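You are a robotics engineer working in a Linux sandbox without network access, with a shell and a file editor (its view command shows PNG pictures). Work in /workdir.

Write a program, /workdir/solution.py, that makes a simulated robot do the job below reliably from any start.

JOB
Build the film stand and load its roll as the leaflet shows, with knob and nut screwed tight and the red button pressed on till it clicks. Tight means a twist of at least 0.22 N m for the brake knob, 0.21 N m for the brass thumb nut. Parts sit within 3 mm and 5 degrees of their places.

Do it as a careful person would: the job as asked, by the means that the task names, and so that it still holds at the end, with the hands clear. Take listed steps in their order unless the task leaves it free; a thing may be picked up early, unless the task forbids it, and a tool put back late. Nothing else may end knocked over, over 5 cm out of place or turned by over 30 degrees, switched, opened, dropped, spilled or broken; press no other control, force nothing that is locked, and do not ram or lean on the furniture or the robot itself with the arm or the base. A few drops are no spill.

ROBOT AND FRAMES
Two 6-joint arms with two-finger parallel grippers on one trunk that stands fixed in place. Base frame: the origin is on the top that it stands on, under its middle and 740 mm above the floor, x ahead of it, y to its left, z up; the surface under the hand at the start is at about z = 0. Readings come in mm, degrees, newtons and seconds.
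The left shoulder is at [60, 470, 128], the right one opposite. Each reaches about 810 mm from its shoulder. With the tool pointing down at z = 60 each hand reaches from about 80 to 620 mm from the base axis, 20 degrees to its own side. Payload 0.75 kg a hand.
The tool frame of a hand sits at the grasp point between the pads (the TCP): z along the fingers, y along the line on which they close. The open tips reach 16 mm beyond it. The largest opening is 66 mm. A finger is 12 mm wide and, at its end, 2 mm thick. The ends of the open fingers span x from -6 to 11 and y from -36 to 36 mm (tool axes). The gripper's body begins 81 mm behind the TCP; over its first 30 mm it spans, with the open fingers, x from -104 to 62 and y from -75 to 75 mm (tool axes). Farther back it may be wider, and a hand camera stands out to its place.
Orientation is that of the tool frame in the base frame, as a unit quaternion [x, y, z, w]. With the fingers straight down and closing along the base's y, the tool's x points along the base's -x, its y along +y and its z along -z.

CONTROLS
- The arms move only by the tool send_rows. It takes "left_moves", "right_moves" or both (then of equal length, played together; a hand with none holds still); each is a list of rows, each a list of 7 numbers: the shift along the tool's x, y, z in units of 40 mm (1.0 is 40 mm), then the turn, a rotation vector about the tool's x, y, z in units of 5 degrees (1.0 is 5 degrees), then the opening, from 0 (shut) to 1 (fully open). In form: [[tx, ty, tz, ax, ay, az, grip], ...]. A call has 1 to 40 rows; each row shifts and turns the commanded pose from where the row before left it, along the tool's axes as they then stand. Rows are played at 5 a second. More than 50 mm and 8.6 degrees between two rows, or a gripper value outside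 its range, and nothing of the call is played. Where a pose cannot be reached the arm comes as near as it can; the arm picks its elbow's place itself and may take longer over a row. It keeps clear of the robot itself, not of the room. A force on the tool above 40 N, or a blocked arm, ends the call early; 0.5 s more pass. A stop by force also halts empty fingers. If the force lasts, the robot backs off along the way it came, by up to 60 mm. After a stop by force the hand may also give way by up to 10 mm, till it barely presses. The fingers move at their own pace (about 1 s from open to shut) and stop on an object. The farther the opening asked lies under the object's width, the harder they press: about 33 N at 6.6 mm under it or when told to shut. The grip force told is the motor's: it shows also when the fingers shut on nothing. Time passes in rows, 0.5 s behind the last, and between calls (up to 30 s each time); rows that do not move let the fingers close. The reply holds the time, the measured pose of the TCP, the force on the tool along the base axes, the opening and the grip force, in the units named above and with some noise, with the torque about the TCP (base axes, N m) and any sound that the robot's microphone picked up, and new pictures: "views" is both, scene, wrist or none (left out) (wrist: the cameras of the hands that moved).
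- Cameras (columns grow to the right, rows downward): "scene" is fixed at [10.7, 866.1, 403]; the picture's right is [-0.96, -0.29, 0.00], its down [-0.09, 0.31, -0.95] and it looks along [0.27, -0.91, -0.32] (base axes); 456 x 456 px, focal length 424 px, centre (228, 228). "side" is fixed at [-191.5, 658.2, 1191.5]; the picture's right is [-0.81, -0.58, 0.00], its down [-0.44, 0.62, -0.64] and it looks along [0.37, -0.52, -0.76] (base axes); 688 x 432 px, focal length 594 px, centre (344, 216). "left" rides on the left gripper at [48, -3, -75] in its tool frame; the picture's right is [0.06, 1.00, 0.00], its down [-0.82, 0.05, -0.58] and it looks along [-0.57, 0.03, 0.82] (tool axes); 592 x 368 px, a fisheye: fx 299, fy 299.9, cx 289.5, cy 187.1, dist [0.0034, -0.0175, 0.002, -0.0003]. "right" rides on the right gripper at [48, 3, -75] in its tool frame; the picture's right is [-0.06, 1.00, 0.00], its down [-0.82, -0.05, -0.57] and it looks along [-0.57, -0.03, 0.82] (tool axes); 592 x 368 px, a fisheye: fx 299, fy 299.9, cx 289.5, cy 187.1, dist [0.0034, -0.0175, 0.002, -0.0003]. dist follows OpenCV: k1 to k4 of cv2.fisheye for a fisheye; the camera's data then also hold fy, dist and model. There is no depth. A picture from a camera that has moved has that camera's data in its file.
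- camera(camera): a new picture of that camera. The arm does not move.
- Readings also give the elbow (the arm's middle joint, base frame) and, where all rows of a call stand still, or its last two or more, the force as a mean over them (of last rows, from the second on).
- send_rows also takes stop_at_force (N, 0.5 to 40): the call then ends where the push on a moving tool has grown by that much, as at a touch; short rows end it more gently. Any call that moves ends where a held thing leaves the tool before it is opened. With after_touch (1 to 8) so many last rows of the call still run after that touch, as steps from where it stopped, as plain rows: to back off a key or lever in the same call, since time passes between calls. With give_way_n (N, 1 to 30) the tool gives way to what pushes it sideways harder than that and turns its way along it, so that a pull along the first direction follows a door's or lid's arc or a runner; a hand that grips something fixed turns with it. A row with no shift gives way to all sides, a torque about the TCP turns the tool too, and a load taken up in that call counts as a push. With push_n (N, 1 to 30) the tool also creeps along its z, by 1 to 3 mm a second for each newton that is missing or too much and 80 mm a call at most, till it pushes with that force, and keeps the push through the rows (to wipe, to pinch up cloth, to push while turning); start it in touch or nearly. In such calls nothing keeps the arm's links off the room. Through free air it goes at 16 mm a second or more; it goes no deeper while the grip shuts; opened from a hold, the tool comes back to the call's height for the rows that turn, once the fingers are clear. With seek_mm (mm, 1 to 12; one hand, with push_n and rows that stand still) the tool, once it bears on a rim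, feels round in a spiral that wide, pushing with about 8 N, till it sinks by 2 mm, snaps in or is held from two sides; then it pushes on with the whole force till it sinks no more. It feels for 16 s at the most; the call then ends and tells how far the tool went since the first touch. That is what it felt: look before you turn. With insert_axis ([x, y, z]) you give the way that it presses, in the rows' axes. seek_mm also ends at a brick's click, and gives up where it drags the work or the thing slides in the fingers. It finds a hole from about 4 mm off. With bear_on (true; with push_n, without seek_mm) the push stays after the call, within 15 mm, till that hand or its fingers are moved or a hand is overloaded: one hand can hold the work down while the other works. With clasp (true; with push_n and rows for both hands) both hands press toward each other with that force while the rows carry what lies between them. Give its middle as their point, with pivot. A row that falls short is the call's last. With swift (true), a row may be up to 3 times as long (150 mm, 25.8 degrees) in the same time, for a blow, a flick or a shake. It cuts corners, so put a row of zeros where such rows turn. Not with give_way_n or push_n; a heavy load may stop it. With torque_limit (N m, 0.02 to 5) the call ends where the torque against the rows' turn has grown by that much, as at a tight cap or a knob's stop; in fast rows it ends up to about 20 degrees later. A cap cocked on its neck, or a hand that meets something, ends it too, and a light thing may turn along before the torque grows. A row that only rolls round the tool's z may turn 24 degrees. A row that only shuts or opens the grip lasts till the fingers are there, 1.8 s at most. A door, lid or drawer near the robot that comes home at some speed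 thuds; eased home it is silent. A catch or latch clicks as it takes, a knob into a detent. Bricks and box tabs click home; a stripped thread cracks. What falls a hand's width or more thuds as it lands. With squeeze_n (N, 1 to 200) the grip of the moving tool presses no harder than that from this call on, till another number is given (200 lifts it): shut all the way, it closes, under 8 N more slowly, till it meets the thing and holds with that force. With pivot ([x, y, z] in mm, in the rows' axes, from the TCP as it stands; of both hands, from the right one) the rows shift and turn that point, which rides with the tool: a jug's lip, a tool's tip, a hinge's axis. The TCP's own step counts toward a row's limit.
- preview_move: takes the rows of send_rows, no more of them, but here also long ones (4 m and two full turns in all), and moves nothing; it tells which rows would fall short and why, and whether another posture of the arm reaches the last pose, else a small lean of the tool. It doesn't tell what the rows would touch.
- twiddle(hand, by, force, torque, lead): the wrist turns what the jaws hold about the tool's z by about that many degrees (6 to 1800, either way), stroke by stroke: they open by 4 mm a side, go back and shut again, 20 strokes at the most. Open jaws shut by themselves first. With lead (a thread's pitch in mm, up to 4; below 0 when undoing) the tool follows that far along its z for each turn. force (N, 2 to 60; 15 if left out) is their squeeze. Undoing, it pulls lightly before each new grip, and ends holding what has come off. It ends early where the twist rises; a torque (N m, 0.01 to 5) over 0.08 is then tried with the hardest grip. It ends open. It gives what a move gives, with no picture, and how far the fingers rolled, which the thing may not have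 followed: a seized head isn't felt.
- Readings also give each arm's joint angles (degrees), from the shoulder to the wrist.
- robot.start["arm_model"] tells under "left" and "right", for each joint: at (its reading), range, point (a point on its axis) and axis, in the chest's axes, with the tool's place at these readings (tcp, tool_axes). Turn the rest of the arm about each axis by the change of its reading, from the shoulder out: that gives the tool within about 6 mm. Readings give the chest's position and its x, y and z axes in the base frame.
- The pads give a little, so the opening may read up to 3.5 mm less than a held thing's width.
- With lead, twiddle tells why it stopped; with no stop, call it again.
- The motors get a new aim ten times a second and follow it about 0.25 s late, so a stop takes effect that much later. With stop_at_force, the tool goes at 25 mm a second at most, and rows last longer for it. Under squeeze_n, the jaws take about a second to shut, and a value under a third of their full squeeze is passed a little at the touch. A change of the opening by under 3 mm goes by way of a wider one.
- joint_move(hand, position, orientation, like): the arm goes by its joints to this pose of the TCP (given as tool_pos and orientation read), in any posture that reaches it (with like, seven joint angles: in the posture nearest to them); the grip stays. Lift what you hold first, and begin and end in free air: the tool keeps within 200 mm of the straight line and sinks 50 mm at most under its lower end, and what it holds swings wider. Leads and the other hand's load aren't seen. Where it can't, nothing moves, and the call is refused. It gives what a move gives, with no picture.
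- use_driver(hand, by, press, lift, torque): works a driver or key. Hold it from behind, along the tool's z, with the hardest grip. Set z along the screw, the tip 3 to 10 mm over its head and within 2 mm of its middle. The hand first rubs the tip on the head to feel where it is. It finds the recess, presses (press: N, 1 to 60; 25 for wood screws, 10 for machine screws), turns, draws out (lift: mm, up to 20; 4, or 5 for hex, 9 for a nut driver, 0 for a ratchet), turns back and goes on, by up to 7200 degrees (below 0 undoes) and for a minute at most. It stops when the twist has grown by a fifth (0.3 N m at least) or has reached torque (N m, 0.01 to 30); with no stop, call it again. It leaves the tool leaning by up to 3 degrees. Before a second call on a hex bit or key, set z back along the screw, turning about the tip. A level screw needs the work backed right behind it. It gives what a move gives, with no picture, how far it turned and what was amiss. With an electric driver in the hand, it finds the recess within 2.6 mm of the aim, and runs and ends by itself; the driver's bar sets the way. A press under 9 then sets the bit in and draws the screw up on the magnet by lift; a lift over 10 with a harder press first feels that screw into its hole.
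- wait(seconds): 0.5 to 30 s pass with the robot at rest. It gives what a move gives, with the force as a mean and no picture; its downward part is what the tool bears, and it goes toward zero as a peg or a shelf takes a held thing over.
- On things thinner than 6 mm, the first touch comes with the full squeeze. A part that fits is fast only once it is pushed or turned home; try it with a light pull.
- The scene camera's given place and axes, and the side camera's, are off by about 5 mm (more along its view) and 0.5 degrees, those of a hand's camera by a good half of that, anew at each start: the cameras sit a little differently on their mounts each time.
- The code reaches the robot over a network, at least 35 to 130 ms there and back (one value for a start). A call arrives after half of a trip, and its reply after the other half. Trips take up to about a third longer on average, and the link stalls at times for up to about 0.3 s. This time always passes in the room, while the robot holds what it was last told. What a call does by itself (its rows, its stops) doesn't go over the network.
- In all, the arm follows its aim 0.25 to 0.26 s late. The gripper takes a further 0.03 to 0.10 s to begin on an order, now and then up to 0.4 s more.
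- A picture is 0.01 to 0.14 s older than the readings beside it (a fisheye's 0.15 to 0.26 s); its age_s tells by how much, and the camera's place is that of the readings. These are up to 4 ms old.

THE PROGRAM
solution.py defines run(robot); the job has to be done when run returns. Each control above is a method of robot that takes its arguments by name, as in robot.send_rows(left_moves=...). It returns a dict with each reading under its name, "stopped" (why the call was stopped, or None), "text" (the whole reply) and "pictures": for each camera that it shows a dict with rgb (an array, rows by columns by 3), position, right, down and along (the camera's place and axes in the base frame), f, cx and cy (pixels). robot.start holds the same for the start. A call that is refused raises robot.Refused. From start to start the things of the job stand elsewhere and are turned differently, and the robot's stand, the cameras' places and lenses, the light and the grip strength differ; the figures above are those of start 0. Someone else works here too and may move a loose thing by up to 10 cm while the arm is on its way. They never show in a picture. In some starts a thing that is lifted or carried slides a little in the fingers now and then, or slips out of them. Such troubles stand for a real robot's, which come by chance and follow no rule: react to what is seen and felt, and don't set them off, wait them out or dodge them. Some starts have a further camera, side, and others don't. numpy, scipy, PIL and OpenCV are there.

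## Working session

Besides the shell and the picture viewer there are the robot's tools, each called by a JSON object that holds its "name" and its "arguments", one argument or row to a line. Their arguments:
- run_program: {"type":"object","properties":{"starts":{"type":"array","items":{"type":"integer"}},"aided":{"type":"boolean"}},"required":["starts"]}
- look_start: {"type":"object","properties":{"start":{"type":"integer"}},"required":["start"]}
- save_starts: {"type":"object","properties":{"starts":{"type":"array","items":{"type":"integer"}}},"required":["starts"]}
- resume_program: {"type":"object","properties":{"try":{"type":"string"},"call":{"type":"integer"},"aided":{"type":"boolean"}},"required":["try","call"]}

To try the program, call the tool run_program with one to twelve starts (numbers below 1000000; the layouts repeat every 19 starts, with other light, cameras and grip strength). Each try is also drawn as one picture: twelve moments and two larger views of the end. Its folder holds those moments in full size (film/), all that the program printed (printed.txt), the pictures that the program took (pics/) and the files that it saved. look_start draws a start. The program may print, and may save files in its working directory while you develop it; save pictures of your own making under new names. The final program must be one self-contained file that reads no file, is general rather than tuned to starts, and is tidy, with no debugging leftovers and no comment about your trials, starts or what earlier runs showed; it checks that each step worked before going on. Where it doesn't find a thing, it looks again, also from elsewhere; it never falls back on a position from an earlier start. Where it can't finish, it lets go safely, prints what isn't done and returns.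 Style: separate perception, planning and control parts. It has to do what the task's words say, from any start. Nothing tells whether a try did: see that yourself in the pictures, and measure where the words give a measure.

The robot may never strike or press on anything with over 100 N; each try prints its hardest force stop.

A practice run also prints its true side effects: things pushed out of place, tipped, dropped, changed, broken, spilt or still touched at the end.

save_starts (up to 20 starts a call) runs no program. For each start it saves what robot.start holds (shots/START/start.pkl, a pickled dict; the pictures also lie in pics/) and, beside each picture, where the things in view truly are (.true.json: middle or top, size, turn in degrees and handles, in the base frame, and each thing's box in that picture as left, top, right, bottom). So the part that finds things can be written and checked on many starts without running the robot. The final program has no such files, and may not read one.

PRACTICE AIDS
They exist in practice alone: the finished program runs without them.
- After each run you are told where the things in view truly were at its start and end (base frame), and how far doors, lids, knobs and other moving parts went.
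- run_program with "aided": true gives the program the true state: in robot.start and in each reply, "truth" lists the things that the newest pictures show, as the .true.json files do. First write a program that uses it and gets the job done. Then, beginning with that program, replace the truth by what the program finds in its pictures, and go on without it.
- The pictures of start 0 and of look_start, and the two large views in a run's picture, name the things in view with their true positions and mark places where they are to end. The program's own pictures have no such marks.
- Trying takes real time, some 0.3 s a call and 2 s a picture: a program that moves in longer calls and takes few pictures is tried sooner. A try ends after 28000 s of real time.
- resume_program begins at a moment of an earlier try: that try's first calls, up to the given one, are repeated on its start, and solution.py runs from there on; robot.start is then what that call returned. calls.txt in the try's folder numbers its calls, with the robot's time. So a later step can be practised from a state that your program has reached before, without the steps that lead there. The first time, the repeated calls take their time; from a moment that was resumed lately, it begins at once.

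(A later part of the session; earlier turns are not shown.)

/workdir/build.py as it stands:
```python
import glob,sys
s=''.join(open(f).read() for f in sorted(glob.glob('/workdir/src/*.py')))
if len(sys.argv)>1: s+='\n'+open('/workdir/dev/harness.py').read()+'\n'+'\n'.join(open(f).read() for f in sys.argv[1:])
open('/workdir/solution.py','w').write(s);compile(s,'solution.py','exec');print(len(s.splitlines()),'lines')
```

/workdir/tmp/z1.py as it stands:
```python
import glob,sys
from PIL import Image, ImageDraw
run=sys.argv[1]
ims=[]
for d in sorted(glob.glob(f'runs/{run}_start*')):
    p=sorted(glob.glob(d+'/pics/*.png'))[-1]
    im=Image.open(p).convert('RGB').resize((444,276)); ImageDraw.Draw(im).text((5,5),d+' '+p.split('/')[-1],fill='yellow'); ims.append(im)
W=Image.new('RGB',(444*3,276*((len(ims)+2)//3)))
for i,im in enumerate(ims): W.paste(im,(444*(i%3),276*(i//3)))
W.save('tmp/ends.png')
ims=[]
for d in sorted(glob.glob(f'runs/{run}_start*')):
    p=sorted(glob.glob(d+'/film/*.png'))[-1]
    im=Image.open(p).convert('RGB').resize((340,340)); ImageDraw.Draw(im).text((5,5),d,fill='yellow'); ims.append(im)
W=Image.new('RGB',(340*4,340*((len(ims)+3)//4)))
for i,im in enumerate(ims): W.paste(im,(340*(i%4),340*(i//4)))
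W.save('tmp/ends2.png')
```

```bash
cd /workdir; cut -c1-190 runs/044_start202/trace.txt; python3 build.py; cmp solution.py bak/solution_041.py && echo same; for s in 62 70 73; do echo; cat runs/041_start$s/printed.txt; done
```

```text
CP 356 advance bridge bar t 783.2 cpu 1 05:26:21
   plan right b57 h5 c6.1 STOP [266.8 139.6  30.1]
   find_parts n359 bridge bar [132.  -46.5  14.2] t90
   close_in n359 REPLAN bridge bar [132.  -46.5  14.2] t90 true ([133.0, -45.0, 14.0], 90, 23.0)
CP 359 advance bridge bar t 789.9 cpu 5 05:26:34
   plan left b33 h5 c3.0 STOP [268.3 139.7  32.8]
   close_in n363 REPLAN bridge bar [133.1 -47.5  13.2] t89 true ([133.0, -45.0, 14.0], 90, 23.0)
CP 363 advance bridge bar t 808.0 cpu 8 05:26:54
   plan right b69 h5 c3.1 STOP [ 269.7 -148.9   34.9]
   close_in n367 ok bridge bar [132.6 -47.1  14. ] t89 true ([133.0, -45.0, 14.0], 90, 23.0)
   grip n371 w 9.2/10.0 miss [-0.6 -1.1  0.4]
   fit_load n375 0.95 b40 h5 moved [-1.9  2.  -0.2 -0.1  0.1 -0.7] true ([270.0, -146.0, 74.0], 150, 48.0)
   release n377 [-133.6 -146.2  -99.6] [2.1 1.9 2.5]
CP 380 advance bridge bar t 845.5 cpu 11 05:27:42
   plan right b-12 h12 c3.4 
   close_in n383 ok bridge bar [ 268.8 -153.4   17.2] t0 true ([270.0, -150.0, 17.0], 180, 53.0)
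   grip n387 w 27.0/28.0 miss [0.9 1.1 0.3]
RECOVER n388 <run_path>.Trouble: it cannot be put on as it is held
   fit_load n393 0.88 b-12 h13 moved [-0.1  0.4  0.2 -0.3  0.1  0.1] true ([268.0, -146.0, 49.0], 180, 75.0)
   release n395 [-137.1 -145.8 -120.5] [ 2.5  0.1 10.3]
CP 398 advance bridge bar t 871.7 cpu 12 05:28:26
   plan right b24 h12 c3.0 
   close_in n401 ok bridge bar [ 266.9 -150.1   17.2] t0 true ([268.0, -147.0, 17.0], 180, 75.0)
   grip n405 w 27.0/28.0 miss [ 0.1 -0.1  0.8]
   fit_load n409 0.83 b23 h12 moved [-0.   0.4  1.3 -0.6  0.2  0.2] true ([403.0, -2.0, 166.0], 179, -90.0)
   settle n411 miss [ 0.3 -0.6 -3. ]
   get_past n412 True off [-0.6 -0.4  8.5] fit 19.2 F [12.3 14.   3.4]
   release n414 [-0.4  0.3  0.1] [-7.4 -7.9  1.4]
CP 417 advance bridge bar t 903.2 cpu 13 05:29:15
   find_on_rod n419 [-0.6  0.   0.5 -0.3] true ([403.0, 0.0, 137.0], 180, -90.0)
END n420 cpu 13 MB 124 05:29:22
2387 lines
same

bridge bar: it has slipped out of the fingers
brake knob: tightened with a twist of 0.31 N m
brass thumb nut: tightened with a twist of 0.29 N m
The film stand is built and loaded.

upper core plug: it has slipped out of the fingers
brake knob: tightened with a twist of 0.31 N m
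brass thumb nut: tightened with a twist of 0.29 N m
The film stand is built and loaded.

upper core plug: it has slipped out of the fingers
brake knob: tightened with a twist of 0.29 N m
brass thumb nut: tightened with a twist of 0.41 N m
The film stand is built and loaded.
```

```bash
cd /workdir; cat src/a_geometry.py; sed -n 1,260p src/b_models.py
```

```text
"""Build the film stand and load its roll, in the order of the leaflet.

The file has five parts: geometry, models of the things, perception, planning and control,
followed by the job itself. Lengths are in mm and angles in degrees. A pose is a 4 x 4 matrix.
"""
import copy
import functools
import itertools
import re
from dataclasses import dataclass, replace

import cv2
import numpy as np
from scipy.spatial.transform import Rotation

HANDS = ("left", "right")
UP = np.array([0.0, 0.0, 1.0])


class Trouble(Exception):
    """A step did not work out."""


# ======================================================================================
# Geometry
# ======================================================================================

def unit(v):
    v = np.asarray(v, float)
    return v / np.maximum(np.linalg.norm(v, axis=-1, keepdims=True), 1e-9)


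def cross(a, b):
    """The cross product along the last axis; quicker than numpy's for small arrays."""
    a, b = np.asarray(a), np.asarray(b)
    return a[..., [1, 2, 0]] * b[..., [2, 0, 1]] - a[..., [2, 0, 1]] * b[..., [1, 2, 0]]


def turn(vector):
    """Rotation matrix of a rotation vector."""
    return cv2.Rodrigues(np.radians(np.asarray(vector, float)))[0]


def turn_vector(matrix):
    return Rotation.from_matrix(matrix).as_rotvec(degrees=True)


def about_y(angle):
    c, s = np.cos(np.radians(angle)), np.sin(np.radians(angle))
    return np.array([[c, 0, s], [0, 1, 0], [-s, 0, c]])


def about_z(angle):
    c, s = np.cos(np.radians(angle)), np.sin(np.radians(angle))
    return np.array([[c, -s, 0], [s, c, 0], [0, 0, 1]])


def angle_between(a, b):
    return float(np.degrees(np.arccos(np.clip(unit(a) @ unit(b), -1, 1))))


def swing(a, b):
    """The least rotation that takes direction a to direction b."""
    axis = cross(a, b)
    if np.linalg.norm(axis) < 1e-9:
        axis = cross(a, [0.6, 0.8, 0.1])
    return turn(unit(axis) * angle_between(a, b))


def pose(position=(0, 0, 0), rotation=None):
    result = np.eye(4)
    result[:3, 3] = position
    if rotation is not None:
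        result[:3, :3] = rotation
    return result


def invert(p):
    return pose(-p[:3, :3].T @ p[:3, 3], p[:3, :3].T)


def apply(p, points):
    return np.asarray(points, float) @ p[:3, :3].T + p[:3, 3]


def shifted(p, vector):
    """The pose moved along the base axes."""
    return pose(vector) @ p


def raised(p, height):
    return shifted(p, UP * height)


def step(six):
    """Pose of a shift and a rotation vector."""
    return pose(six[:3], turn(six[3:]))


def difference(a, b):
    """Shift and rotation vector that lead from pose a to pose b, in the axes of a."""
    d = invert(a) @ b
    return np.r_[d[:3, 3], turn_vector(d[:3, :3])]


def between(a, b, share):
    return a @ step(difference(a, b) * share)


def distance(a, b):
    return float(np.linalg.norm(a[:3, 3] - b[:3, 3]))


def turned_about(p, point, rotation):
    """The pose turned about a point, both given in the base frame."""
    return pose(point, rotation) @ pose(-np.asarray(point, float)) @ p


# ======================================================================================
# Models: solids, the parts, the stand, the arm and its gripper
# ======================================================================================

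@dataclass
class Outline:
    """Points on the edges of a solid. On its silhouette, tangent x sight line points inward."""
    points: np.ndarray
    tangents: np.ndarray
    silhouette: np.ndarray

    def __len__(self):
        return len(self.points)

    def __getitem__(self, keep):
        return Outline(self.points[keep], self.tangents[keep], self.silhouette[keep])

    def moved(self, p):
        return Outline(apply(p, self.points), self.tangents @ p[:3, :3].T, self.silhouette)

    @staticmethod
    def join(outlines):
        return Outline(*(np.concatenate([getattr(o, name) for o in outlines])
                         for name in ("points", "tangents", "silhouette")))


def visible_edges(points, tangents, first, second, convex, eye):
    """Those edge points that show from the eye, given the normals of the two faces at each."""
    sight = eye - points
    facing_first, facing_second = (first * sight).sum(1) > 0, (second * sight).sum(1) > 0
    silhouette = facing_first != facing_second
    keep = (facing_first & facing_second) | (silhouette & convex)
    side = np.where((cross(sight, tangents) * (first + second)).sum(1) > 0, -1, 1)
    return Outline(points, tangents * side[:, None], silhouette)[keep]


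def spread(start, end, spacing):
    """Evenly spaced points on a line, and its direction at each."""
    start, end = np.asarray(start, float), np.asarray(end, float)
    count = max(1, round(np.linalg.norm(end - start) / spacing))
    shares = (np.arange(count) + 0.5) / count
    return start + shares[:, None] * (end - start), np.tile(unit(end - start), (count, 1))


class Lathe:
    """A turned solid, given by its (radius, height) profile from the bottom up the outside.

    Radii beyond `lobed_from` are those of a six-lobed star with grooves `groove` deep.
    """

    def __init__(self, profile, at=(0, 0), groove=0.0, lobed_from=np.inf, spacing=2.5):
        self.at = np.array([*at, 0.0])
        self.spacing, self.groove, self.lobed_from = spacing, groove, lobed_from
        corners = np.array(profile, float)
        runs = unit(np.roll(corners, -1, 0) - corners)
        self.walls = [(a, b) for a, b in zip(corners, np.roll(corners, -1, 0))
                      if b[1] > a[1] and min(a[0], b[0]) > 0]
        self.slabs = np.array([(a[1], b[1], min(a[0], b[0]), max(a[0], b[0])) for a, b in self.walls])
        rings = [self._ring(corner, before, after)
                 for corner, before, after in zip(corners, np.roll(runs, 1, 0), runs)
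                 if corner[0] > 0 and before @ after < 0.97]
        self.rings = [np.concatenate(column) for column in zip(*rings)]
        self.mantles = [self._mantle(a, b) for a, b in self.walls if b[1] - a[1] > 2.5]

    def _rim(self, radius, angles):
        """Points and outward normals of the cross-section with that (greatest) radius."""
        depth = self.groove if radius > self.lobed_from else 0.0
        reach, slope = radius - depth * (1 - np.cos(6 * angles)) / 2, -3 * depth * np.sin(6 * angles)
        outward = np.c_[np.cos(angles), np.sin(angles), 0 * angles]
        around = cross(UP, outward)
        return outward * reach[:, None], unit(outward * reach[:, None] - around * slope[:, None])

    def _ring(self, corner, before, after):
        count = max(12, round(2 * np.pi * corner[0] / self.spacing))
        points, outward = self._rim(corner[0], np.arange(count) * 2 * np.pi / count)
        first, second = (outward * run[1] - UP * run[0] for run in (before, after))
        convex = np.full(count, before[0] * after[1] - before[1] * after[0] > 0)
        return points + UP * corner[1], cross(UP, outward), first, second, convex

    def _mantle(self, low, high):
        angles = np.radians(np.arange(0, 361, 2.0))
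        (bottom, outward), (top, _) = self._rim(low[0], angles), self._rim(high[0], angles)
        count = round((high[1] - low[1]) / self.spacing)
        normals = outward * (high[1] - low[1]) - UP * (high[0] - low[0])
        return bottom + UP * low[1], top + UP * high[1], normals, (np.arange(count)[:, None] + 0.5) / count

    def outline(self, eye):
        eye = eye - self.at
        pieces = [visible_edges(*self.rings, eye)]
        for low, high, normals, shares in self.mantles:
            facing = (normals * (eye - low)).sum(1)
            for k in np.flatnonzero(facing[:-1] * facing[1:] < 0):
                rise = high[k] - low[k]
                pieces.append(Outline(low[k] + shares * rise, np.sign(facing[k]) * unit(rise) + 0 * shares,
                                      np.ones(len(shares), bool)))
        return Outline.join(pieces).moved(pose(self.at))

    def hides(self, points, eye, margin):
        """Which points lie behind the solid, grown by the margin, as seen from the eye."""
        start, sight = points - self.at, eye - points
        low, high, inner, outer = self.slabs.T
        radius = outer if margin > 0 else inner - self.groove * (inner > self.lobed_from)
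        climb = np.where(abs(sight[:, 2:]) < 1e-9, 1e-9, sight[:, 2:])
        ends = (low - margin - start[:, 2:]) / climb, (high + margin - start[:, 2:]) / climb
        enter, leave = np.maximum(np.minimum(*ends), 0), np.minimum(np.maximum(*ends), 1)
        nearest = -(start * sight)[:, :2].sum(1) / np.maximum((sight[:, :2] ** 2).sum(1), 1e-9)
        share = np.clip(nearest[:, None], enter, np.maximum(enter, leave))
        off_axis = np.hypot(start[:, :1] + share * sight[:, :1], start[:, 1:2] + share * sight[:, 1:2])
        return ((leave > enter) & (off_axis < radius + margin)).any(1)

    def gap(self, points):
        """Distance of points from the solid; its bores count as filled."""
        local = points - self.at
        low, high, _, outer = self.slabs.T
        sideways = np.hypot(local[..., :1], local[..., 1:2]) - outer
        lengthwise = np.maximum(low - local[..., 2:], local[..., 2:] - high)
        outside = np.hypot(np.maximum(sideways, 0), np.maximum(lengthwise, 0))
        return (outside + np.minimum(np.maximum(sideways, lengthwise), 0)).min(-1)

    def skin(self):
        """Points that cover the outer walls."""
        angles = np.radians(np.arange(0, 360, 15.0))
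        levels = [corner for a, b in self.walls for corner in np.linspace(a, b, 2 + int((b[1] - a[1]) / 8))]
        return np.concatenate([self._rim(r, angles)[0] + UP * z for r, z in levels]) + self.at


class Block:
    """A box between two corners, with round holes (x, y, radius) through it from the top."""

    def __init__(self, low, high, holes=(), spacing=2.5):
        self.middle, self.half = (np.add(low, high)) / 2, np.subtract(high, low) / 2
        self.spacing, pieces, axes = spacing, [], np.eye(3)
        for k, (s, t) in itertools.product(range(3), itertools.product((-1, 1), repeat=2)):
            first, second = s * axes[k - 1], t * axes[k - 2]
            middle = self.middle + (first + second) * self.half
            points, tangents = spread(middle - axes[k] * self.half, middle + axes[k] * self.half, spacing)
            pieces.append((points, tangents, points * 0 + first, points * 0 + second))
        angles = np.radians(np.arange(0, 360, 22.5))
        outward = np.c_[np.cos(angles), np.sin(angles), 0 * angles]
        for (x, y, radius), s in itertools.product(holes, (-1, 1)):
            points = outward * radius + [x, y, self.middle[2] + s * self.half[2]]
            pieces.append((points, cross(UP, outward), outward * 0 + s * UP, outward * 0 + s * UP))
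        self.edges = [np.concatenate(column) for column in zip(*pieces)]

    def outline(self, eye):
        return visible_edges(*self.edges, True, eye)

    def hides(self, points, eye, margin):
        start, sight = points - self.middle, eye - points
        sight = np.where(abs(sight) < 1e-9, 1e-9, sight)
        ends = (-self.half - margin - start) / sight, (self.half + margin - start) / sight
        return np.minimum(np.maximum(*ends).min(1), 1) > np.maximum(np.minimum(*ends).max(1), 0)

    def gap(self, points):
        beyond = abs(points - self.middle) - self.half
        return np.linalg.norm(np.maximum(beyond, 0), axis=-1) + np.minimum(beyond.max(-1), 0)

    def skin(self):
        return self.edges[0][::2]


class Slab(Block):
    """A flat block that is known by the border of its top; where its sides look like the top, by the far border."""

    def __init__(self, low, high, spacing, sides_alike):
        super().__init__(low, high, spacing=spacing)
        self.sides_alike = sides_alike

    def outline(self, eye):
        edges = super().outline(eye)
        on_top = edges.points[:, 2] > self.middle[2] + self.half[2] - 1e-6
        edges = edges[on_top & (edges.silhouette | (not self.sides_alike))]
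        return Outline(edges.points, edges.tangents, np.ones(len(edges), bool))

    def hides(self, points, eye, margin):
        return super().hides(points, eye, margin) & (margin > 0)


@dataclass(frozen=True)
class Colour:
    """Mean and spread of log red over green, log blue over green and log brightness.

    Colours are measured against the grey of the board. An edge of another colour still counts by `stray`.
    """
    LENIENT = 0.4
    mean: tuple
    spread: tuple
    stray: float = 0.12

    def likeness(self, tints):
        off = (tints - np.float32(self.mean)) / np.float32(self.spread)
        return 1 / (1 + ((off * off).sum(-1) / 6) ** 3)


@dataclass
class Body:
    """A solid at a pose."""
    solid: object
    pose: np.ndarray
    colour: Colour = None

    def moved(self, p):
        return Body(self.solid, p @ self.pose, self.colour)

    def outline(self, eye):
        local_eye = apply(invert(self.pose), eye)
        edges = self.solid.outline(local_eye)
        edges = edges[~self.solid.hides(edges.points, local_eye, -0.3)]
        backed = self.solid.hides(edges.points, 2 * edges.points - local_eye, -0.3)
        return Outline(edges.points, edges.tangents, edges.silhouette & ~backed).moved(self.pose)

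    def hides(self, points, eye, margin):
        back = invert(self.pose)
        return self.solid.hides(apply(back, points), apply(back, eye), margin)

    def gap(self, points):
        return self.solid.gap(apply(invert(self.pose), points))

    def skin(self):
        return apply(self.pose, self.solid.skin())


def tube(bore, outer, height):
    return Lathe([(bore, 0), (outer, 0), (outer, height), (bore, height)])


def rod(at, shoulder, top):
    """A rod on the plate: 8 mm thick at its end, and 14 mm thick up to its shoulder if it has one."""
    foot = [(7, PLATE_TOP), (7, shoulder - 1), (6, shoulder), (4, shoulder)] if shoulder else [(4, PLATE_TOP)]
    return Lathe([(0, PLATE_TOP), *foot, (4, top - 1), (3, top), (0, top)], at=at)


# The stand's frame lies on the table under the middle of its plate; x points away from the robot.
# The board's frame is the same, until the stand is pushed about on the board.
BOARD_TOP, PLATE_TOP = 12.0, 26.0
GREY = Colour((0.0, 0.0, 0.0), (0.035, 0.045, 0.4))
GREEN = Colour((-0.47, -0.28, -0.45), (0.11, 0.11, 0.4))
BOARD = Slab((-170, -330, 0), (130, 330, BOARD_TOP), 8, sides_alike=False)
PLATE = Slab((-59.7, -94.7, BOARD_TOP), (59.7, 94.7, PLATE_TOP), 4, sides_alike=True)
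SPINDLE = rod((0, 40), None, 151.2)
POST = rod((0, -40), 132, 151.2)
STUD = rod((-40, -75), 52.5, 61.5)
PEG = Lathe([(0, BOARD_TOP), (6, BOARD_TOP), (6, 26), (0, 26)], at=(60, 170))
WHITE = Colour((0.05, -0.07, 0.5), (0.07, 0.08, 0.4))
LEAFLET = Slab((0, -210, -80), (300, 210, 0), 10, sides_alike=False)
LEAFLET_BEHIND_STAND = pose((145, 0, 5), about_y(-60))
# The bench has a wall behind it, a rack on its right and a shelf above it.
WALLS = [Block((350, -700, 0), (450, 700, 900), spacing=100), Block((-700, -700, 0), (450, -608, 900), spacing=100),
         Block((0, -700, 690), (450, 700, 900), spacing=100)]
# What the robot itself has standing on the bench, in the base frame.
MAST = [Body(Lathe([(0, 0), (53, 0), (53, 46), (43, 46), (43, 105), (0, 105)]), pose()),
        Body(Lathe([(0, 0), (24, 0), (24, 600), (0, 600)]), pose((-12, 0, 107), about_y(-19)))]
PEDESTALS = [Body(Lathe([(0, 0), (105, 0), (105, 20), (60, 20), (60, 140), (0, 140)]), pose((60, y, 0)))
             for y in (470, -470)]


@dataclass(eq=False)
class Part:
    """A part in its own frame: z runs up from its underside, as it is to sit on the stand."""
```

{"name": "run_program", "arguments": {
  "starts": [74,75,76,77,78,79,80,81,82,83,84,85]
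}}

```text
start 74: the program ran to its end; ended at 978 s after 537 calls; force stops 0; side effects: none; picture: runs/045_start74/film.png
truly, at the start (base frame, mm): brake disc middle [547.0, 254.0, 11.0], turned 9.0 degrees; lower core plug middle [410.0, 252.0, 24.0], turned 178.0 degrees; bundling film roll middle [465.0, -172.0, 52.0], turned 73.0 degrees; upper core plug middle [550.0, -268.0, 18.0], turned -66.0 degrees; collar middle [446.0, -245.0, 20.0], turned 101.0 degrees; guide roller middle [327.0, 190.0, 56.0], turned 6.0 degrees; bridge bar middle [382.0, -211.0, 17.0], turned 84.0 degrees; brake knob middle [286.0, 99.0, 23.0], turned 149.0 degrees; brass thumb nut middle [486.0, -346.0, 8.0], turned -167.0 degrees; film catch button middle [244.0, 274.0, 21.0], turned -152.0 degrees; film stand base middle [403.0, 0.0, 82.0], turned -90.0 degrees; film stand board middle [383.0, 0.0, 13.0], turned -90.0 degrees; film stand leaflet middle [643.0, 0.0, 133.0], turned -90.0 degrees
truly, at the end (base frame, mm): brake disc middle [402.0, 41.0, 30.0], turned 2.0 degrees; lower core plug middle [402.0, 41.0, 45.0], turned -180.0 degrees; bundling film roll middle [403.0, 41.0, 82.0], turned -31.0 degrees; upper core plug middle [402.0, 41.0, 119.0], turned -15.0 degrees; collar middle [402.0, -39.0, 34.0], turned 101.0 degrees; guide roller middle [402.0, -38.0, 86.0], turned -54.0 degrees; bridge bar middle [402.0, 2.0, 137.0], turned 91.0 degrees; brake knob middle [402.0, 41.0, 153.0], turned 3.0 degrees; brass thumb nut middle [402.0, -39.0, 150.0], turned 135.0 degrees; film catch button middle [361.0, -73.0, 61.0], turned 59.0 degrees
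brake knob: tightened with a twist of 0.31 N m
brass thumb nut: tightened with a twist of 0.50 N m
The film stand is built and loaded.

start 75: the program ran to its end; ended at 1033 s after 550 calls; force stops 0; side effects: none; picture: runs/045_start75/film.png
truly, at the start (base frame, mm): brake disc middle [276.0, 337.0, 13.0], turned -22.0 degrees; lower core plug middle [520.0, 317.0, 24.0], turned 171.0 degrees; bundling film roll middle [430.0, -145.0, 52.0], turned 87.0 degrees; upper core plug middle [378.0, -346.0, 18.0], turned -113.0 degrees; collar middle [194.0, -73.0, 8.0], turned 164.0 degrees; guide roller middle [511.0, -155.0, 56.0], turned 41.0 degrees; bridge bar middle [260.0, 83.0, 17.0], turned 75.0 degrees; brake knob middle [373.0, 349.0, 18.0], turned -52.0 degrees; brass thumb nut middle [240.0, -176.0, 20.0], turned 175.0 degrees; film catch button middle [254.0, 180.0, 21.0], turned -110.0 degrees; film stand base middle [403.0, 0.0, 82.0], turned -90.0 degrees; film stand board middle [383.0, 0.0, 13.0], turned -90.0 degrees; film stand leaflet middle [643.0, 0.0, 133.0], turned -90.0 degrees
truly, at the end (base frame, mm): brake disc middle [403.0, 40.0, 30.0], turned -150.0 degrees; lower core plug middle [403.0, 39.0, 45.0], turned 132.0 degrees; bundling film roll middle [402.0, 39.0, 82.0], turned 101.0 degrees; upper core plug middle [402.0, 40.0, 119.0], turned 37.0 degrees; collar middle [403.0, -40.0, 34.0], turned 145.0 degrees; guide roller middle [402.0, -40.0, 86.0], turned 69.0 degrees; bridge bar middle [402.0, 0.0, 137.0], turned 90.0 degrees; brake knob middle [403.0, 40.0, 153.0], turned 87.0 degrees; brass thumb nut middle [403.0, -40.0, 150.0], turned 152.0 degrees; film catch button middle [363.0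, -75.0, 61.0], turned -81.0 degrees; folded teal t-shirt middle [270.0, 770.0, 31.0], turned -89.0 degrees; folded teal t-shirt middle [273.0, 774.0, 10.0], turned -91.0 degrees
brake knob: tightened with a twist of 0.35 N m
brass thumb nut: tightened with a twist of 0.36 N m
The film stand is built and loaded.

start 76: the program ran to its end; ended at 1017 s after 536 calls; force stops 0; side effects: none; picture: runs/045_start76/film.png
truly, at the start (base frame, mm): brake disc middle [259.0, 97.0, 16.0], turned -36.0 degrees; lower core plug middle [469.0, 238.0, 24.0], turned -46.0 degrees; bundling film roll middle [513.0, -300.0, 52.0], turned 158.0 degrees; upper core plug middle [418.0, -349.0, 20.0], turned 176.0 degrees; collar middle [303.0, -213.0, 20.0], turned -107.0 degrees; guide roller middle [321.0, 328.0, 56.0], turned 98.0 degrees; bridge bar middle [156.0, -21.0, 5.0], turned -59.0 degrees; brake knob middle [445.0, 342.0, 13.0], turned -145.0 degrees; brass thumb nut middle [499.0, -150.0, 20.0], turned -167.0 degrees; film catch button middle [510.0, 322.0, 21.0], turned 16.0 degrees; film stand base middle [403.0, 0.0, 82.0], turned -90.0 degrees; film stand board middle [383.0, 0.0, 13.0], turned -90.0 degrees; film stand leaflet middle [643.0, 0.0, 133.0], turned -90.0 degrees
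truly, at the end (base frame, mm): brake disc middle [403.0, 40.0, 30.0], turned -22.0 degrees; lower core plug middle [402.0, 41.0, 45.0], turned -60.0 degrees; bundling film roll middle [402.0, 40.0, 82.0], turned 38.0 degrees; upper core plug middle [403.0, 40.0, 119.0], turned -45.0 degrees; collar middle [402.0, -40.0, 34.0], turned -91.0 degrees; guide roller middle [402.0, -39.0, 86.0], turned 100.0 degrees; bridge bar middle [402.0, 1.0, 137.0], turned -90.0 degrees; brake knob middle [403.0, 40.0, 153.0], turned 101.0 degrees; brass thumb nut middle [403.0, -40.0, 150.0], turned -177.0 degrees; film catch button middle [363.0, -75.0, 61.0], turned 136.0 degrees; folded teal t-shirt middle [270.0, 770.0, 31.0], turned -89.0 degrees
brake knob: tightened with a twist of 0.46 N m
brass thumb nut: tightened with a twist of 0.37 N m
The film stand is built and loaded.

start 77: the program ran to its end; ended at 1009 s after 543 calls; force stops 0; side effects: none; picture: runs/045_start77/film.png
truly, at the start (base frame, mm): brake disc middle [275.0, 283.0, 15.0], turned -166.0 degrees; lower core plug middle [162.0, 137.0, 24.0], turned -20.0 degrees; bundling film roll middle [419.0, -307.0, 52.0], turned 92.0 degrees; upper core plug middle [96.0, -73.0, 13.0], turned -151.0 degrees; collar middle [346.0, -229.0, 20.0], turned 64.0 degrees; guide roller middle [375.0, 164.0, 56.0], turned -5.0 degrees; bridge bar middle [230.0, -216.0, 17.0], turned 148.0 degrees; brake knob middle [311.0, 148.0, 23.0], turned 49.0 degrees; brass thumb nut middle [91.0, -225.0, 8.0], turned -33.0 degrees; film catch button middle [414.0, 99.0, 21.0], turned 94.0 degrees; film stand base middle [303.0, -50.0, 82.0], turned -90.0 degrees; film stand board middle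 [283.0, -50.0, 13.0], turned -90.0 degrees; film stand leaflet middle [543.0, -50.0, 133.0], turned -90.0 degrees
truly, at the end (base frame, mm): brake disc middle [305.0, -11.0, 30.0], turned 35.0 degrees; lower core plug middle [305.0, -11.0, 45.0], turned -18.0 degrees; bundling film roll middle [304.0, -11.0, 82.0], turned 106.0 degrees; upper core plug middle [305.0, -11.0, 119.0], turned 118.0 degrees; collar middle [303.0, -91.0, 34.0], turned 72.0 degrees; guide roller middle [303.0, -91.0, 86.0], turned -65.0 degrees; bridge bar middle [303.0, -51.0, 137.0], turned -91.0 degrees; brake knob middle [305.0, -11.0, 153.0], turned -111.0 degrees; brass thumb nut middle [303.0, -91.0, 150.0], turned -33.0 degrees; film catch button middle [263.0, -125.0, 61.0], turned 94.0 degrees; folded teal t-shirt middle [170.0, 720.0, 31.0], turned -89.0 degrees; folded teal t-shirt middle [173.0, 724.0, 10.0], turned -91.0 degrees
brake knob: tightened with a twist of 0.30 N m
brass thumb nut: tightened with a twist of 0.34 N m
The film stand is built and loaded.

start 78: the program ran to its end; ended at 1029 s after 566 calls; force stops 0; side effects: none; picture: runs/045_start78/film.png
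truly, at the start (base frame, mm): brake disc middle [417.0, 296.0, 11.0], turned 84.0 degrees; lower core plug middle [266.0, 169.0, 24.0], turned -131.0 degrees; bundling film roll middle [193.0, -57.0, 52.0], turned -33.0 degrees; upper core plug middle [228.0, -405.0, 20.0], turned 86.0 degrees; collar middle [255.0, -154.0, 20.0], turned 68.0 degrees; guide roller middle [386.0, -212.0, 56.0], turned -166.0 degrees; bridge bar middle [317.0, -353.0, 17.0], turned 81.0 degrees; brake knob middle [246.0, 86.0, 23.0], turned -109.0 degrees; brass thumb nut middle [139.0, 63.0, 8.0], turned 116.0 degrees; film catch button middle [224.0, 296.0, 9.0], turned -177.0 degrees; film stand base middle [353.0, -50.0, 82.0], turned -90.0 degrees; film stand board middle [333.0, -50.0, 13.0], turned -90.0 degrees; film stand leaflet middle [593.0, -50.0, 133.0], turned -90.0 degrees
truly, at the end (base frame, mm): brake disc middle [352.0, -11.0, 30.0], turned -76.0 degrees; lower core plug middle [352.0, -11.0, 45.0], turned -134.0 degrees; bundling film roll middle [352.0, -10.0, 82.0], turned -61.0 degrees; upper core plug middle [352.0, -11.0, 119.0], turned -178.0 degrees; collar middle [352.0, -90.0, 34.0], turned 87.0 degrees; guide roller middle [352.0, -90.0, 86.0], turned -152.0 degrees; bridge bar middle [352.0, -50.0, 137.0], turned 90.0 degrees; brake knob middle [352.0, -10.0, 153.0], turned 142.0 degrees; brass thumb nut middle [352.0, -90.0, 150.0], turned 119.0 degrees; film catch button middle [312.0, -125.0, 61.0], turned 63.0 degrees
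brake knob: tightened with a twist of 0.29 N m
brass thumb nut: tightened with a twist of 0.29 N m
The film stand is built and loaded.

start 79: the program ran to its end; ended at 955 s after 546 calls; force stops 0; side effects: none; picture: runs/045_start79/film.png
truly, at the start (base frame, mm): brake disc middle [238.0, 55.0, 16.0], turned 147.0 degrees; lower core plug middle [496.0, 287.0, 20.0], turned 2.0 degrees; bundling film roll middle [263.0, -308.0, 52.0], turned -74.0 degrees; upper core plug middle [366.0, -172.0, 25.0], turned 99.0 degrees; collar middle [136.0, -102.0, 8.0], turned 2.0 degrees; guide roller middle [370.0, 210.0, 56.0], turned 121.0 degrees; bridge bar middle [144.0, -40.0, 12.0], turned 18.0 degrees; brake knob middle [219.0, 264.0, 23.0], turned -71.0 degrees; brass thumb nut middle [362.0, 137.0, 20.0], turned -173.0 degrees; film catch button middle [443.0, 55.0, 21.0], turned 36.0 degrees; film stand base middle [353.0, 0.0, 82.0], turned -90.0 degrees; film stand board middle [333.0, 0.0, 13.0], turned -90.0 degrees; film stand leaflet middle [593.0, 0.0, 133.0], turned -90.0 degrees
truly, at the end (base frame, mm): brake disc middle [352.0, 41.0, 30.0], turned 167.0 degrees; lower core plug middle [352.0, 41.0, 45.0], turned -45.0 degrees; bundling film roll middle [352.0, 40.0, 82.0], turned -89.0 degrees; upper core plug middle [352.0, 40.0, 119.0], turned 158.0 degrees; collar middle [353.0, -39.0, 34.0], turned -53.0 degrees; guide roller middle [352.0, -39.0, 86.0], turned 120.0 degrees; bridge bar middle [353.0, 0.0, 137.0], turned 91.0 degrees; brake knob middle [352.0, 41.0, 153.0], turned 169.0 degrees; brass thumb nut middle [353.0, -39.0, 150.0], turned 173.0 degrees; film catch button middle [313.0, -74.0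, 61.0], turned -9.0 degrees; folded teal t-shirt middle [220.0, 770.0, 31.0], turned -89.0 degrees; folded teal t-shirt middle [223.0, 774.0, 10.0], turned -91.0 degrees
brake knob: tightened with a twist of 0.30 N m
brass thumb nut: tightened with a twist of 0.28 N m
The film stand is built and loaded.

start 80: the program ran to its end; ended at 1040 s after 580 calls; force stops 0; side effects: none; picture: runs/045_start80/film.png
truly, at the start (base frame, mm): brake disc middle [242.0, 119.0, 16.0], turned 18.0 degrees; lower core plug middle [540.0, 279.0, 21.0], turned 69.0 degrees; bundling film roll middle [519.0, -280.0, 52.0], turned -31.0 degrees; upper core plug middle [453.0, -164.0, 25.0], turned 82.0 degrees; collar middle [262.0, -277.0, 20.0], turned 142.0 degrees; guide roller middle [414.0, 130.0, 56.0], turned 124.0 degrees; bridge bar middle [417.0, 272.0, 17.0], turned -134.0 degrees; brake knob middle [358.0, 141.0, 23.0], turned -11.0 degrees; brass thumb nut middle [311.0, -241.0, 20.0], turned 171.0 degrees; film catch button middle [197.0, 34.0, 9.0], turned 91.0 degrees; film stand base middle [403.0, 0.0, 82.0], turned -90.0 degrees; film stand board middle [383.0, 0.0, 13.0], turned -90.0 degrees; film stand leaflet middle [643.0, 0.0, 133.0], turned -90.0 degrees
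truly, at the end (base frame, mm): brake disc middle [403.0, 40.0, 30.0], turned 31.0 degrees; lower core plug middle [403.0, 40.0, 45.0], turned 52.0 degrees; bundling film roll middle [403.0, 41.0, 82.0], turned -17.0 degrees; upper core plug middle [403.0, 41.0, 119.0], turned 70.0 degrees; collar middle [403.0, -40.0, 34.0], turned 102.0 degrees; guide roller middle [403.0, -40.0, 86.0], turned 78.0 degrees; bridge bar middle [402.0, 1.0, 137.0], turned 90.0 degrees; brake knob middle [403.0, 41.0, 153.0], turned -168.0 degrees; brass thumb nut middle [403.0, -39.0, 150.0], turned 125.0 degrees; film catch button middle [363.0, -74.0, 61.0], turned 60.0 degrees; folded teal t-shirt middle [270.0, 770.0, 31.0], turned -89.0 degrees; folded teal t-shirt middle [273.0, 774.0, 10.0], turned -91.0 degrees
brake knob: tightened with a twist of 0.30 N m
brass thumb nut: tightened with a twist of 0.29 N m
The film stand is built and loaded.

start 81: the program ran to its end; ended at 873 s after 503 calls; force stops 0; side effects: none; picture: runs/045_start81/film.png
truly, at the start (base frame, mm): brake disc middle [353.0, 235.0, 16.0], turned 178.0 degrees; lower core plug middle [230.0, 267.0, 24.0], turned -29.0 degrees; bundling film roll middle [216.0, -283.0, 52.0], turned 156.0 degrees; upper core plug middle [510.0, -261.0, 13.0], turned -139.0 degrees; collar middle [325.0, -326.0, 20.0], turned -118.0 degrees; guide roller middle [410.0, 356.0, 44.0], turned 24.0 degrees; bridge bar middle [204.0, 83.0, 17.0], turned -23.0 degrees; brake knob middle [387.0, 137.0, 23.0], turned -72.0 degrees; brass thumb nut middle [243.0, -212.0, 20.0], turned 165.0 degrees; film catch button middle [209.0, -60.0, 21.0], turned -167.0 degrees; film stand base middle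 [353.0, 0.0, 82.0], turned -90.0 degrees; film stand board middle [333.0, 0.0, 13.0], turned -90.0 degrees; film stand leaflet middle [598.0, 17.0, 133.0], turned -89.0 degrees
truly, at the end (base frame, mm): brake disc middle [353.0, 40.0, 30.0], turned 180.0 degrees; lower core plug middle [353.0, 41.0, 45.0], turned -28.0 degrees; bundling film roll middle [354.0, 41.0, 82.0], turned 126.0 degrees; upper core plug middle [353.0, 41.0, 119.0], turned -137.0 degrees; collar middle [352.0, -40.0, 34.0], turned -73.0 degrees; guide roller middle [352.0, -40.0, 86.0], turned -51.0 degrees; bridge bar middle [353.0, -1.0, 137.0], turned -90.0 degrees; brake knob middle [353.0, 40.0, 153.0], turned -50.0 degrees; brass thumb nut middle [353.0, -40.0, 150.0], turned 152.0 degrees; film catch button middle [313.0, -75.0, 61.0], turned 163.0 degrees; folded teal t-shirt middle [220.0, 770.0, 31.0], turned -89.0 degrees; folded teal t-shirt middle [223.0, 774.0, 10.0], turned -91.0 degrees
brake knob: tightened with a twist of 0.53 N m
brass thumb nut: tightened with a twist of 0.39 N m
The film stand is built and loaded.

start 82: the program ran to its end; ended at 925 s after 529 calls; force stops 0; side effects: none; picture: runs/045_start82/film.png
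truly, at the start (base frame, mm): brake disc middle [240.0, 273.0, 16.0], turned 66.0 degrees; lower core plug middle [430.0, 281.0, 24.0], turned -63.0 degrees; bundling film roll middle [143.0, -93.0, 52.0], turned -7.0 degrees; upper core plug middle [111.0, -327.0, 13.0], turned 154.0 degrees; collar middle [120.0, -219.0, 8.0], turned -151.0 degrees; guide roller middle [150.0, 276.0, 56.0], turned -14.0 degrees; bridge bar middle [126.0, 69.0, 16.0], turned -151.0 degrees; brake knob middle [301.0, 352.0, 11.0], turned -86.0 degrees; brass thumb nut middle [405.0, -96.0, 20.0], turned 155.0 degrees; film catch button middle [166.0, 209.0, 21.0], turned 76.0 degrees; film stand base middle [303.0, 0.0, 82.0], turned -90.0 degrees; film stand board middle [283.0, 0.0, 13.0], turned -90.0 degrees; film stand leaflet middle [551.0, -14.0, 133.0], turned -90.0 degrees
truly, at the end (base frame, mm): brake disc middle [303.0, 40.0, 30.0], turned 40.0 degrees; lower core plug middle [303.0, 40.0, 45.0], turned -96.0 degrees; bundling film roll middle [303.0, 40.0, 82.0], turned 8.0 degrees; upper core plug middle [302.0, 40.0, 119.0], turned -89.0 degrees; collar middle [303.0, -40.0, 34.0], turned -95.0 degrees; guide roller middle [303.0, -39.0, 86.0], turned 3.0 degrees; bridge bar middle [302.0, 1.0, 137.0], turned -90.0 degrees; brake knob middle [303.0, 40.0, 153.0], turned 180.0 degrees; brass thumb nut middle [303.0, -40.0, 150.0], turned 138.0 degrees; film catch button middle [263.0, -75.0, 61.0], turned 91.0 degrees; folded teal t-shirt middle [170.0, 770.0, 31.0], turned -89.0 degrees; folded teal t-shirt middle [173.0, 774.0, 10.0], turned -91.0 degrees
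brake knob: tightened with a twist of 0.31 N m
brass thumb nut: tightened with a twist of 0.35 N m
The film stand is built and loaded.

start 83: the program ran to its end; ended at 938 s after 512 calls; force stops 0; side effects: none; picture: runs/045_start83/film.png
truly, at the start (base frame, mm): brake disc middle [261.0, -147.0, 16.0], turned -109.0 degrees; lower core plug middle [542.0, 316.0, 21.0], turned -58.0 degrees; bundling film roll middle [452.0, -153.0, 52.0], turned 85.0 degrees; upper core plug middle [264.0, -30.0, 25.0], turned 52.0 degrees; collar middle [236.0, -231.0, 20.0], turned -141.0 degrees; guide roller middle [315.0, 119.0, 56.0], turned -99.0 degrees; bridge bar middle [459.0, -289.0, 17.0], turned 137.0 degrees; brake knob middle [399.0, 343.0, 13.0], turned 138.0 degrees; brass thumb nut middle [265.0, -362.0, 8.0], turned -45.0 degrees; film catch button middle [271.0, 108.0, 21.0], turned -13.0 degrees; folded teal t-shirt middle [270.0, 770.0, 31.0], turned -89.0 degrees; folded teal t-shirt middle [273.0, 774.0, 10.0], turned -91.0 degrees
truly, at the end (base frame, mm): brake disc middle [402.0, 40.0, 30.0], turned -155.0 degrees; lower core plug middle [403.0, 40.0, 45.0], turned -107.0 degrees; bundling film roll middle [403.0, 40.0, 82.0], turned 25.0 degrees; upper core plug middle [403.0, 40.0, 119.0], turned 85.0 degrees; collar middle [403.0, -40.0, 34.0], turned -72.0 degrees; guide roller middle [402.0, -40.0, 86.0], turned -114.0 degrees; bridge bar middle [402.0, 1.0, 137.0], turned -90.0 degrees; brake knob middle [403.0, 40.0, 153.0], turned -71.0 degrees; brass thumb nut middle [403.0, -40.0, 150.0], turned -101.0 degrees; film catch button middle [363.0, -75.0, 61.0], turned -27.0 degrees; folded teal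 t-shirt middle [270.0, 770.0, 31.0], turned -89.0 degrees
brake knob: tightened with a twist of 0.29 N m
brass thumb nut: tightened with a twist of 0.36 N m
The film stand is built and loaded.

start 84: the program ran to its end; ended at 954 s after 538 calls; force stops 0; side effects: none; picture: runs/045_start84/film.png
truly, at the start (base frame, mm): brake disc middle [155.0, -91.0, 4.0], turned 92.0 degrees; lower core plug middle [377.0, 369.0, 12.0], turned -96.0 degrees; bundling film roll middle [238.0, -175.0, 52.0], turned -71.0 degrees; upper core plug middle [285.0, -272.0, 25.0], turned 106.0 degrees; collar middle [141.0, -191.0, 8.0], turned 2.0 degrees; guide roller middle [377.0, 166.0, 56.0], turned -64.0 degrees; bridge bar middle [171.0, 157.0, 14.0], turned 117.0 degrees; brake knob middle [193.0, 293.0, 23.0], turned -34.0 degrees; brass thumb nut middle [172.0, 15.0, 10.0], turned 165.0 degrees; film catch button middle [442.0, -31.0, 21.0], turned -61.0 degrees; film stand base middle [353.0, 0.0, 82.0], turned -90.0 degrees; film stand board middle [333.0, 0.0, 13.0], turned -90.0 degrees; film stand leaflet middle [593.0, 0.0, 133.0], turned -90.0 degrees
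truly, at the end (base frame, mm): brake disc middle [352.0, 40.0, 30.0], turned 64.0 degrees; lower core plug middle [352.0, 40.0, 45.0], turned -139.0 degrees; bundling film roll middle [353.0, 40.0, 82.0], turned -87.0 degrees; upper core plug middle [353.0, 40.0, 119.0], turned 79.0 degrees; collar middle [353.0, -40.0, 34.0], turned 35.0 degrees; guide roller middle [352.0, -39.0, 86.0], turned -63.0 degrees; bridge bar middle [352.0, 0.0, 137.0], turned 90.0 degrees; brake knob middle [353.0, 40.0, 153.0], turned -176.0 degrees; brass thumb nut middle [353.0, -40.0, 150.0], turned -134.0 degrees; film catch button middle [313.0, -75.0, 61.0], turned -105.0 degrees; folded teal t-shirt middle [220.0, 770.0, 31.0], turned -89.0 degrees; folded teal t-shirt middle [223.0, 774.0, 10.0], turned -91.0 degrees
brake knob: tightened with a twist of 0.31 N m
brass thumb nut: tightened with a twist of 0.37 N m
The film stand is built and loaded.

start 85: the program ran to its end; ended at 955 s after 535 calls; force stops 0; side effects: none; picture: runs/045_start85/film.png
truly, at the start (base frame, mm): brake disc middle [220.0, 46.0, 16.0], turned -71.0 degrees; lower core plug middle [247.0, 342.0, 20.0], turned -128.0 degrees; bundling film roll middle [448.0, -247.0, 52.0], turned -77.0 degrees; upper core plug middle [361.0, -319.0, 25.0], turned 22.0 degrees; collar middle [442.0, -36.0, 20.0], turned 154.0 degrees; guide roller middle [141.0, 83.0, 44.0], turned 99.0 degrees; bridge bar middle [186.0, -98.0, 17.0], turned -17.0 degrees; brake knob middle [223.0, 244.0, 23.0], turned 99.0 degrees; brass thumb nut middle [205.0, -321.0, 20.0], turned -109.0 degrees; film catch button middle [273.0, 158.0, 21.0], turned -17.0 degrees; film stand base middle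 [353.0, 0.0, 82.0], turned -90.0 degrees; film stand board middle [333.0, 0.0, 13.0], turned -90.0 degrees; film stand leaflet middle [593.0, 0.0, 133.0], turned -90.0 degrees
truly, at the end (base frame, mm): brake disc middle [353.0, 40.0, 30.0], turned -75.0 degrees; lower core plug middle [352.0, 41.0, 45.0], turned -102.0 degrees; bundling film roll middle [353.0, 41.0, 82.0], turned -30.0 degrees; upper core plug middle [353.0, 41.0, 119.0], turned 15.0 degrees; collar middle [353.0, -39.0, 34.0], turned 132.0 degrees; guide roller middle [352.0, -39.0, 86.0], turned 75.0 degrees; bridge bar middle [352.0, 2.0, 137.0], turned -90.0 degrees; brake knob middle [353.0, 41.0, 153.0], turned 5.0 degrees; brass thumb nut middle [352.0, -39.0, 150.0], turned -92.0 degrees; film catch button middle [312.0, -74.0, 61.0], turned -78.0 degrees; folded teal t-shirt middle [220.0, 770.0, 31.0], turned -89.0 degrees; folded teal t-shirt middle [223.0, 774.0, 10.0], turned -91.0 degrees
brake knob: tightened with a twist of 0.29 N m
brass thumb nut: tightened with a twist of 0.38 N m
The film stand is built and loaded.
```

```bash
cd /workdir; cmp solution.py runs/045_start85/solution.py && cmp solution.py runs/041_start62/solution.py && echo same_file; python3 tmp/z1.py 045; grep -nE "open\(|pickle|truth|imwrite|np\.(save|load)|TODO|debug|start [0-9]|trial|earlier" solution.py; awk 'length>120' solution.py | wc -l; python3 -m pyflakes solution.py 2>&1 | head; grep -n "print(" solution.py; for s in 62 70 73; do echo == $s; grep -vE "^[0-9]+ [0-9.]+ s (send_rows|wait|camera|joint_move)$" runs/041_start$s/calls.txt | cut -c1-200 | head; done
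```

```text
same_file
0
python3.13: No module named pyflakes
1965:                print(f"stand: {trouble}")
2108:                print(f"{part.name}: {trouble}")
2125:                    print(f"{hand.side} hand: {trouble}")
2362:                print(f"{part.name}: tightened with a twist of {twist:.2f} N m")
2377:                print(f"The {hand.side} hand could not be parked: {trouble}")
2384:        print("The film stand is built and loaded.")
2386:        print(f"Stopped: {trouble}. Not done:", ", ".join(part.name for part in PARTS if not job.is_done(part)))
== 62
== 70
== 73
```

View /workdir/tmp/ends.png

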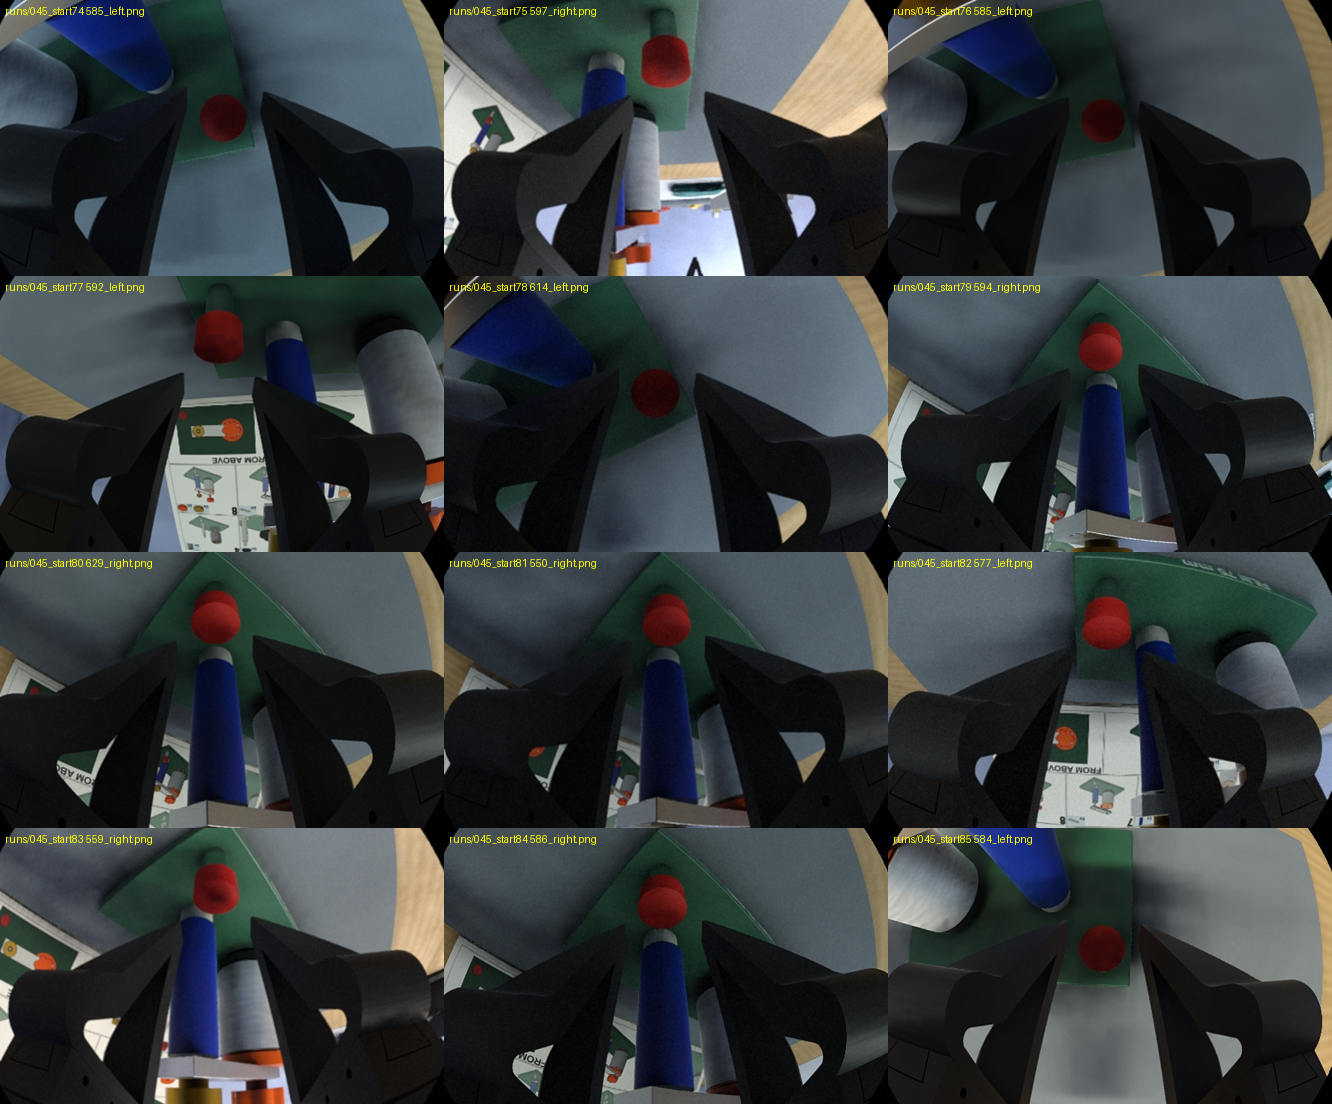

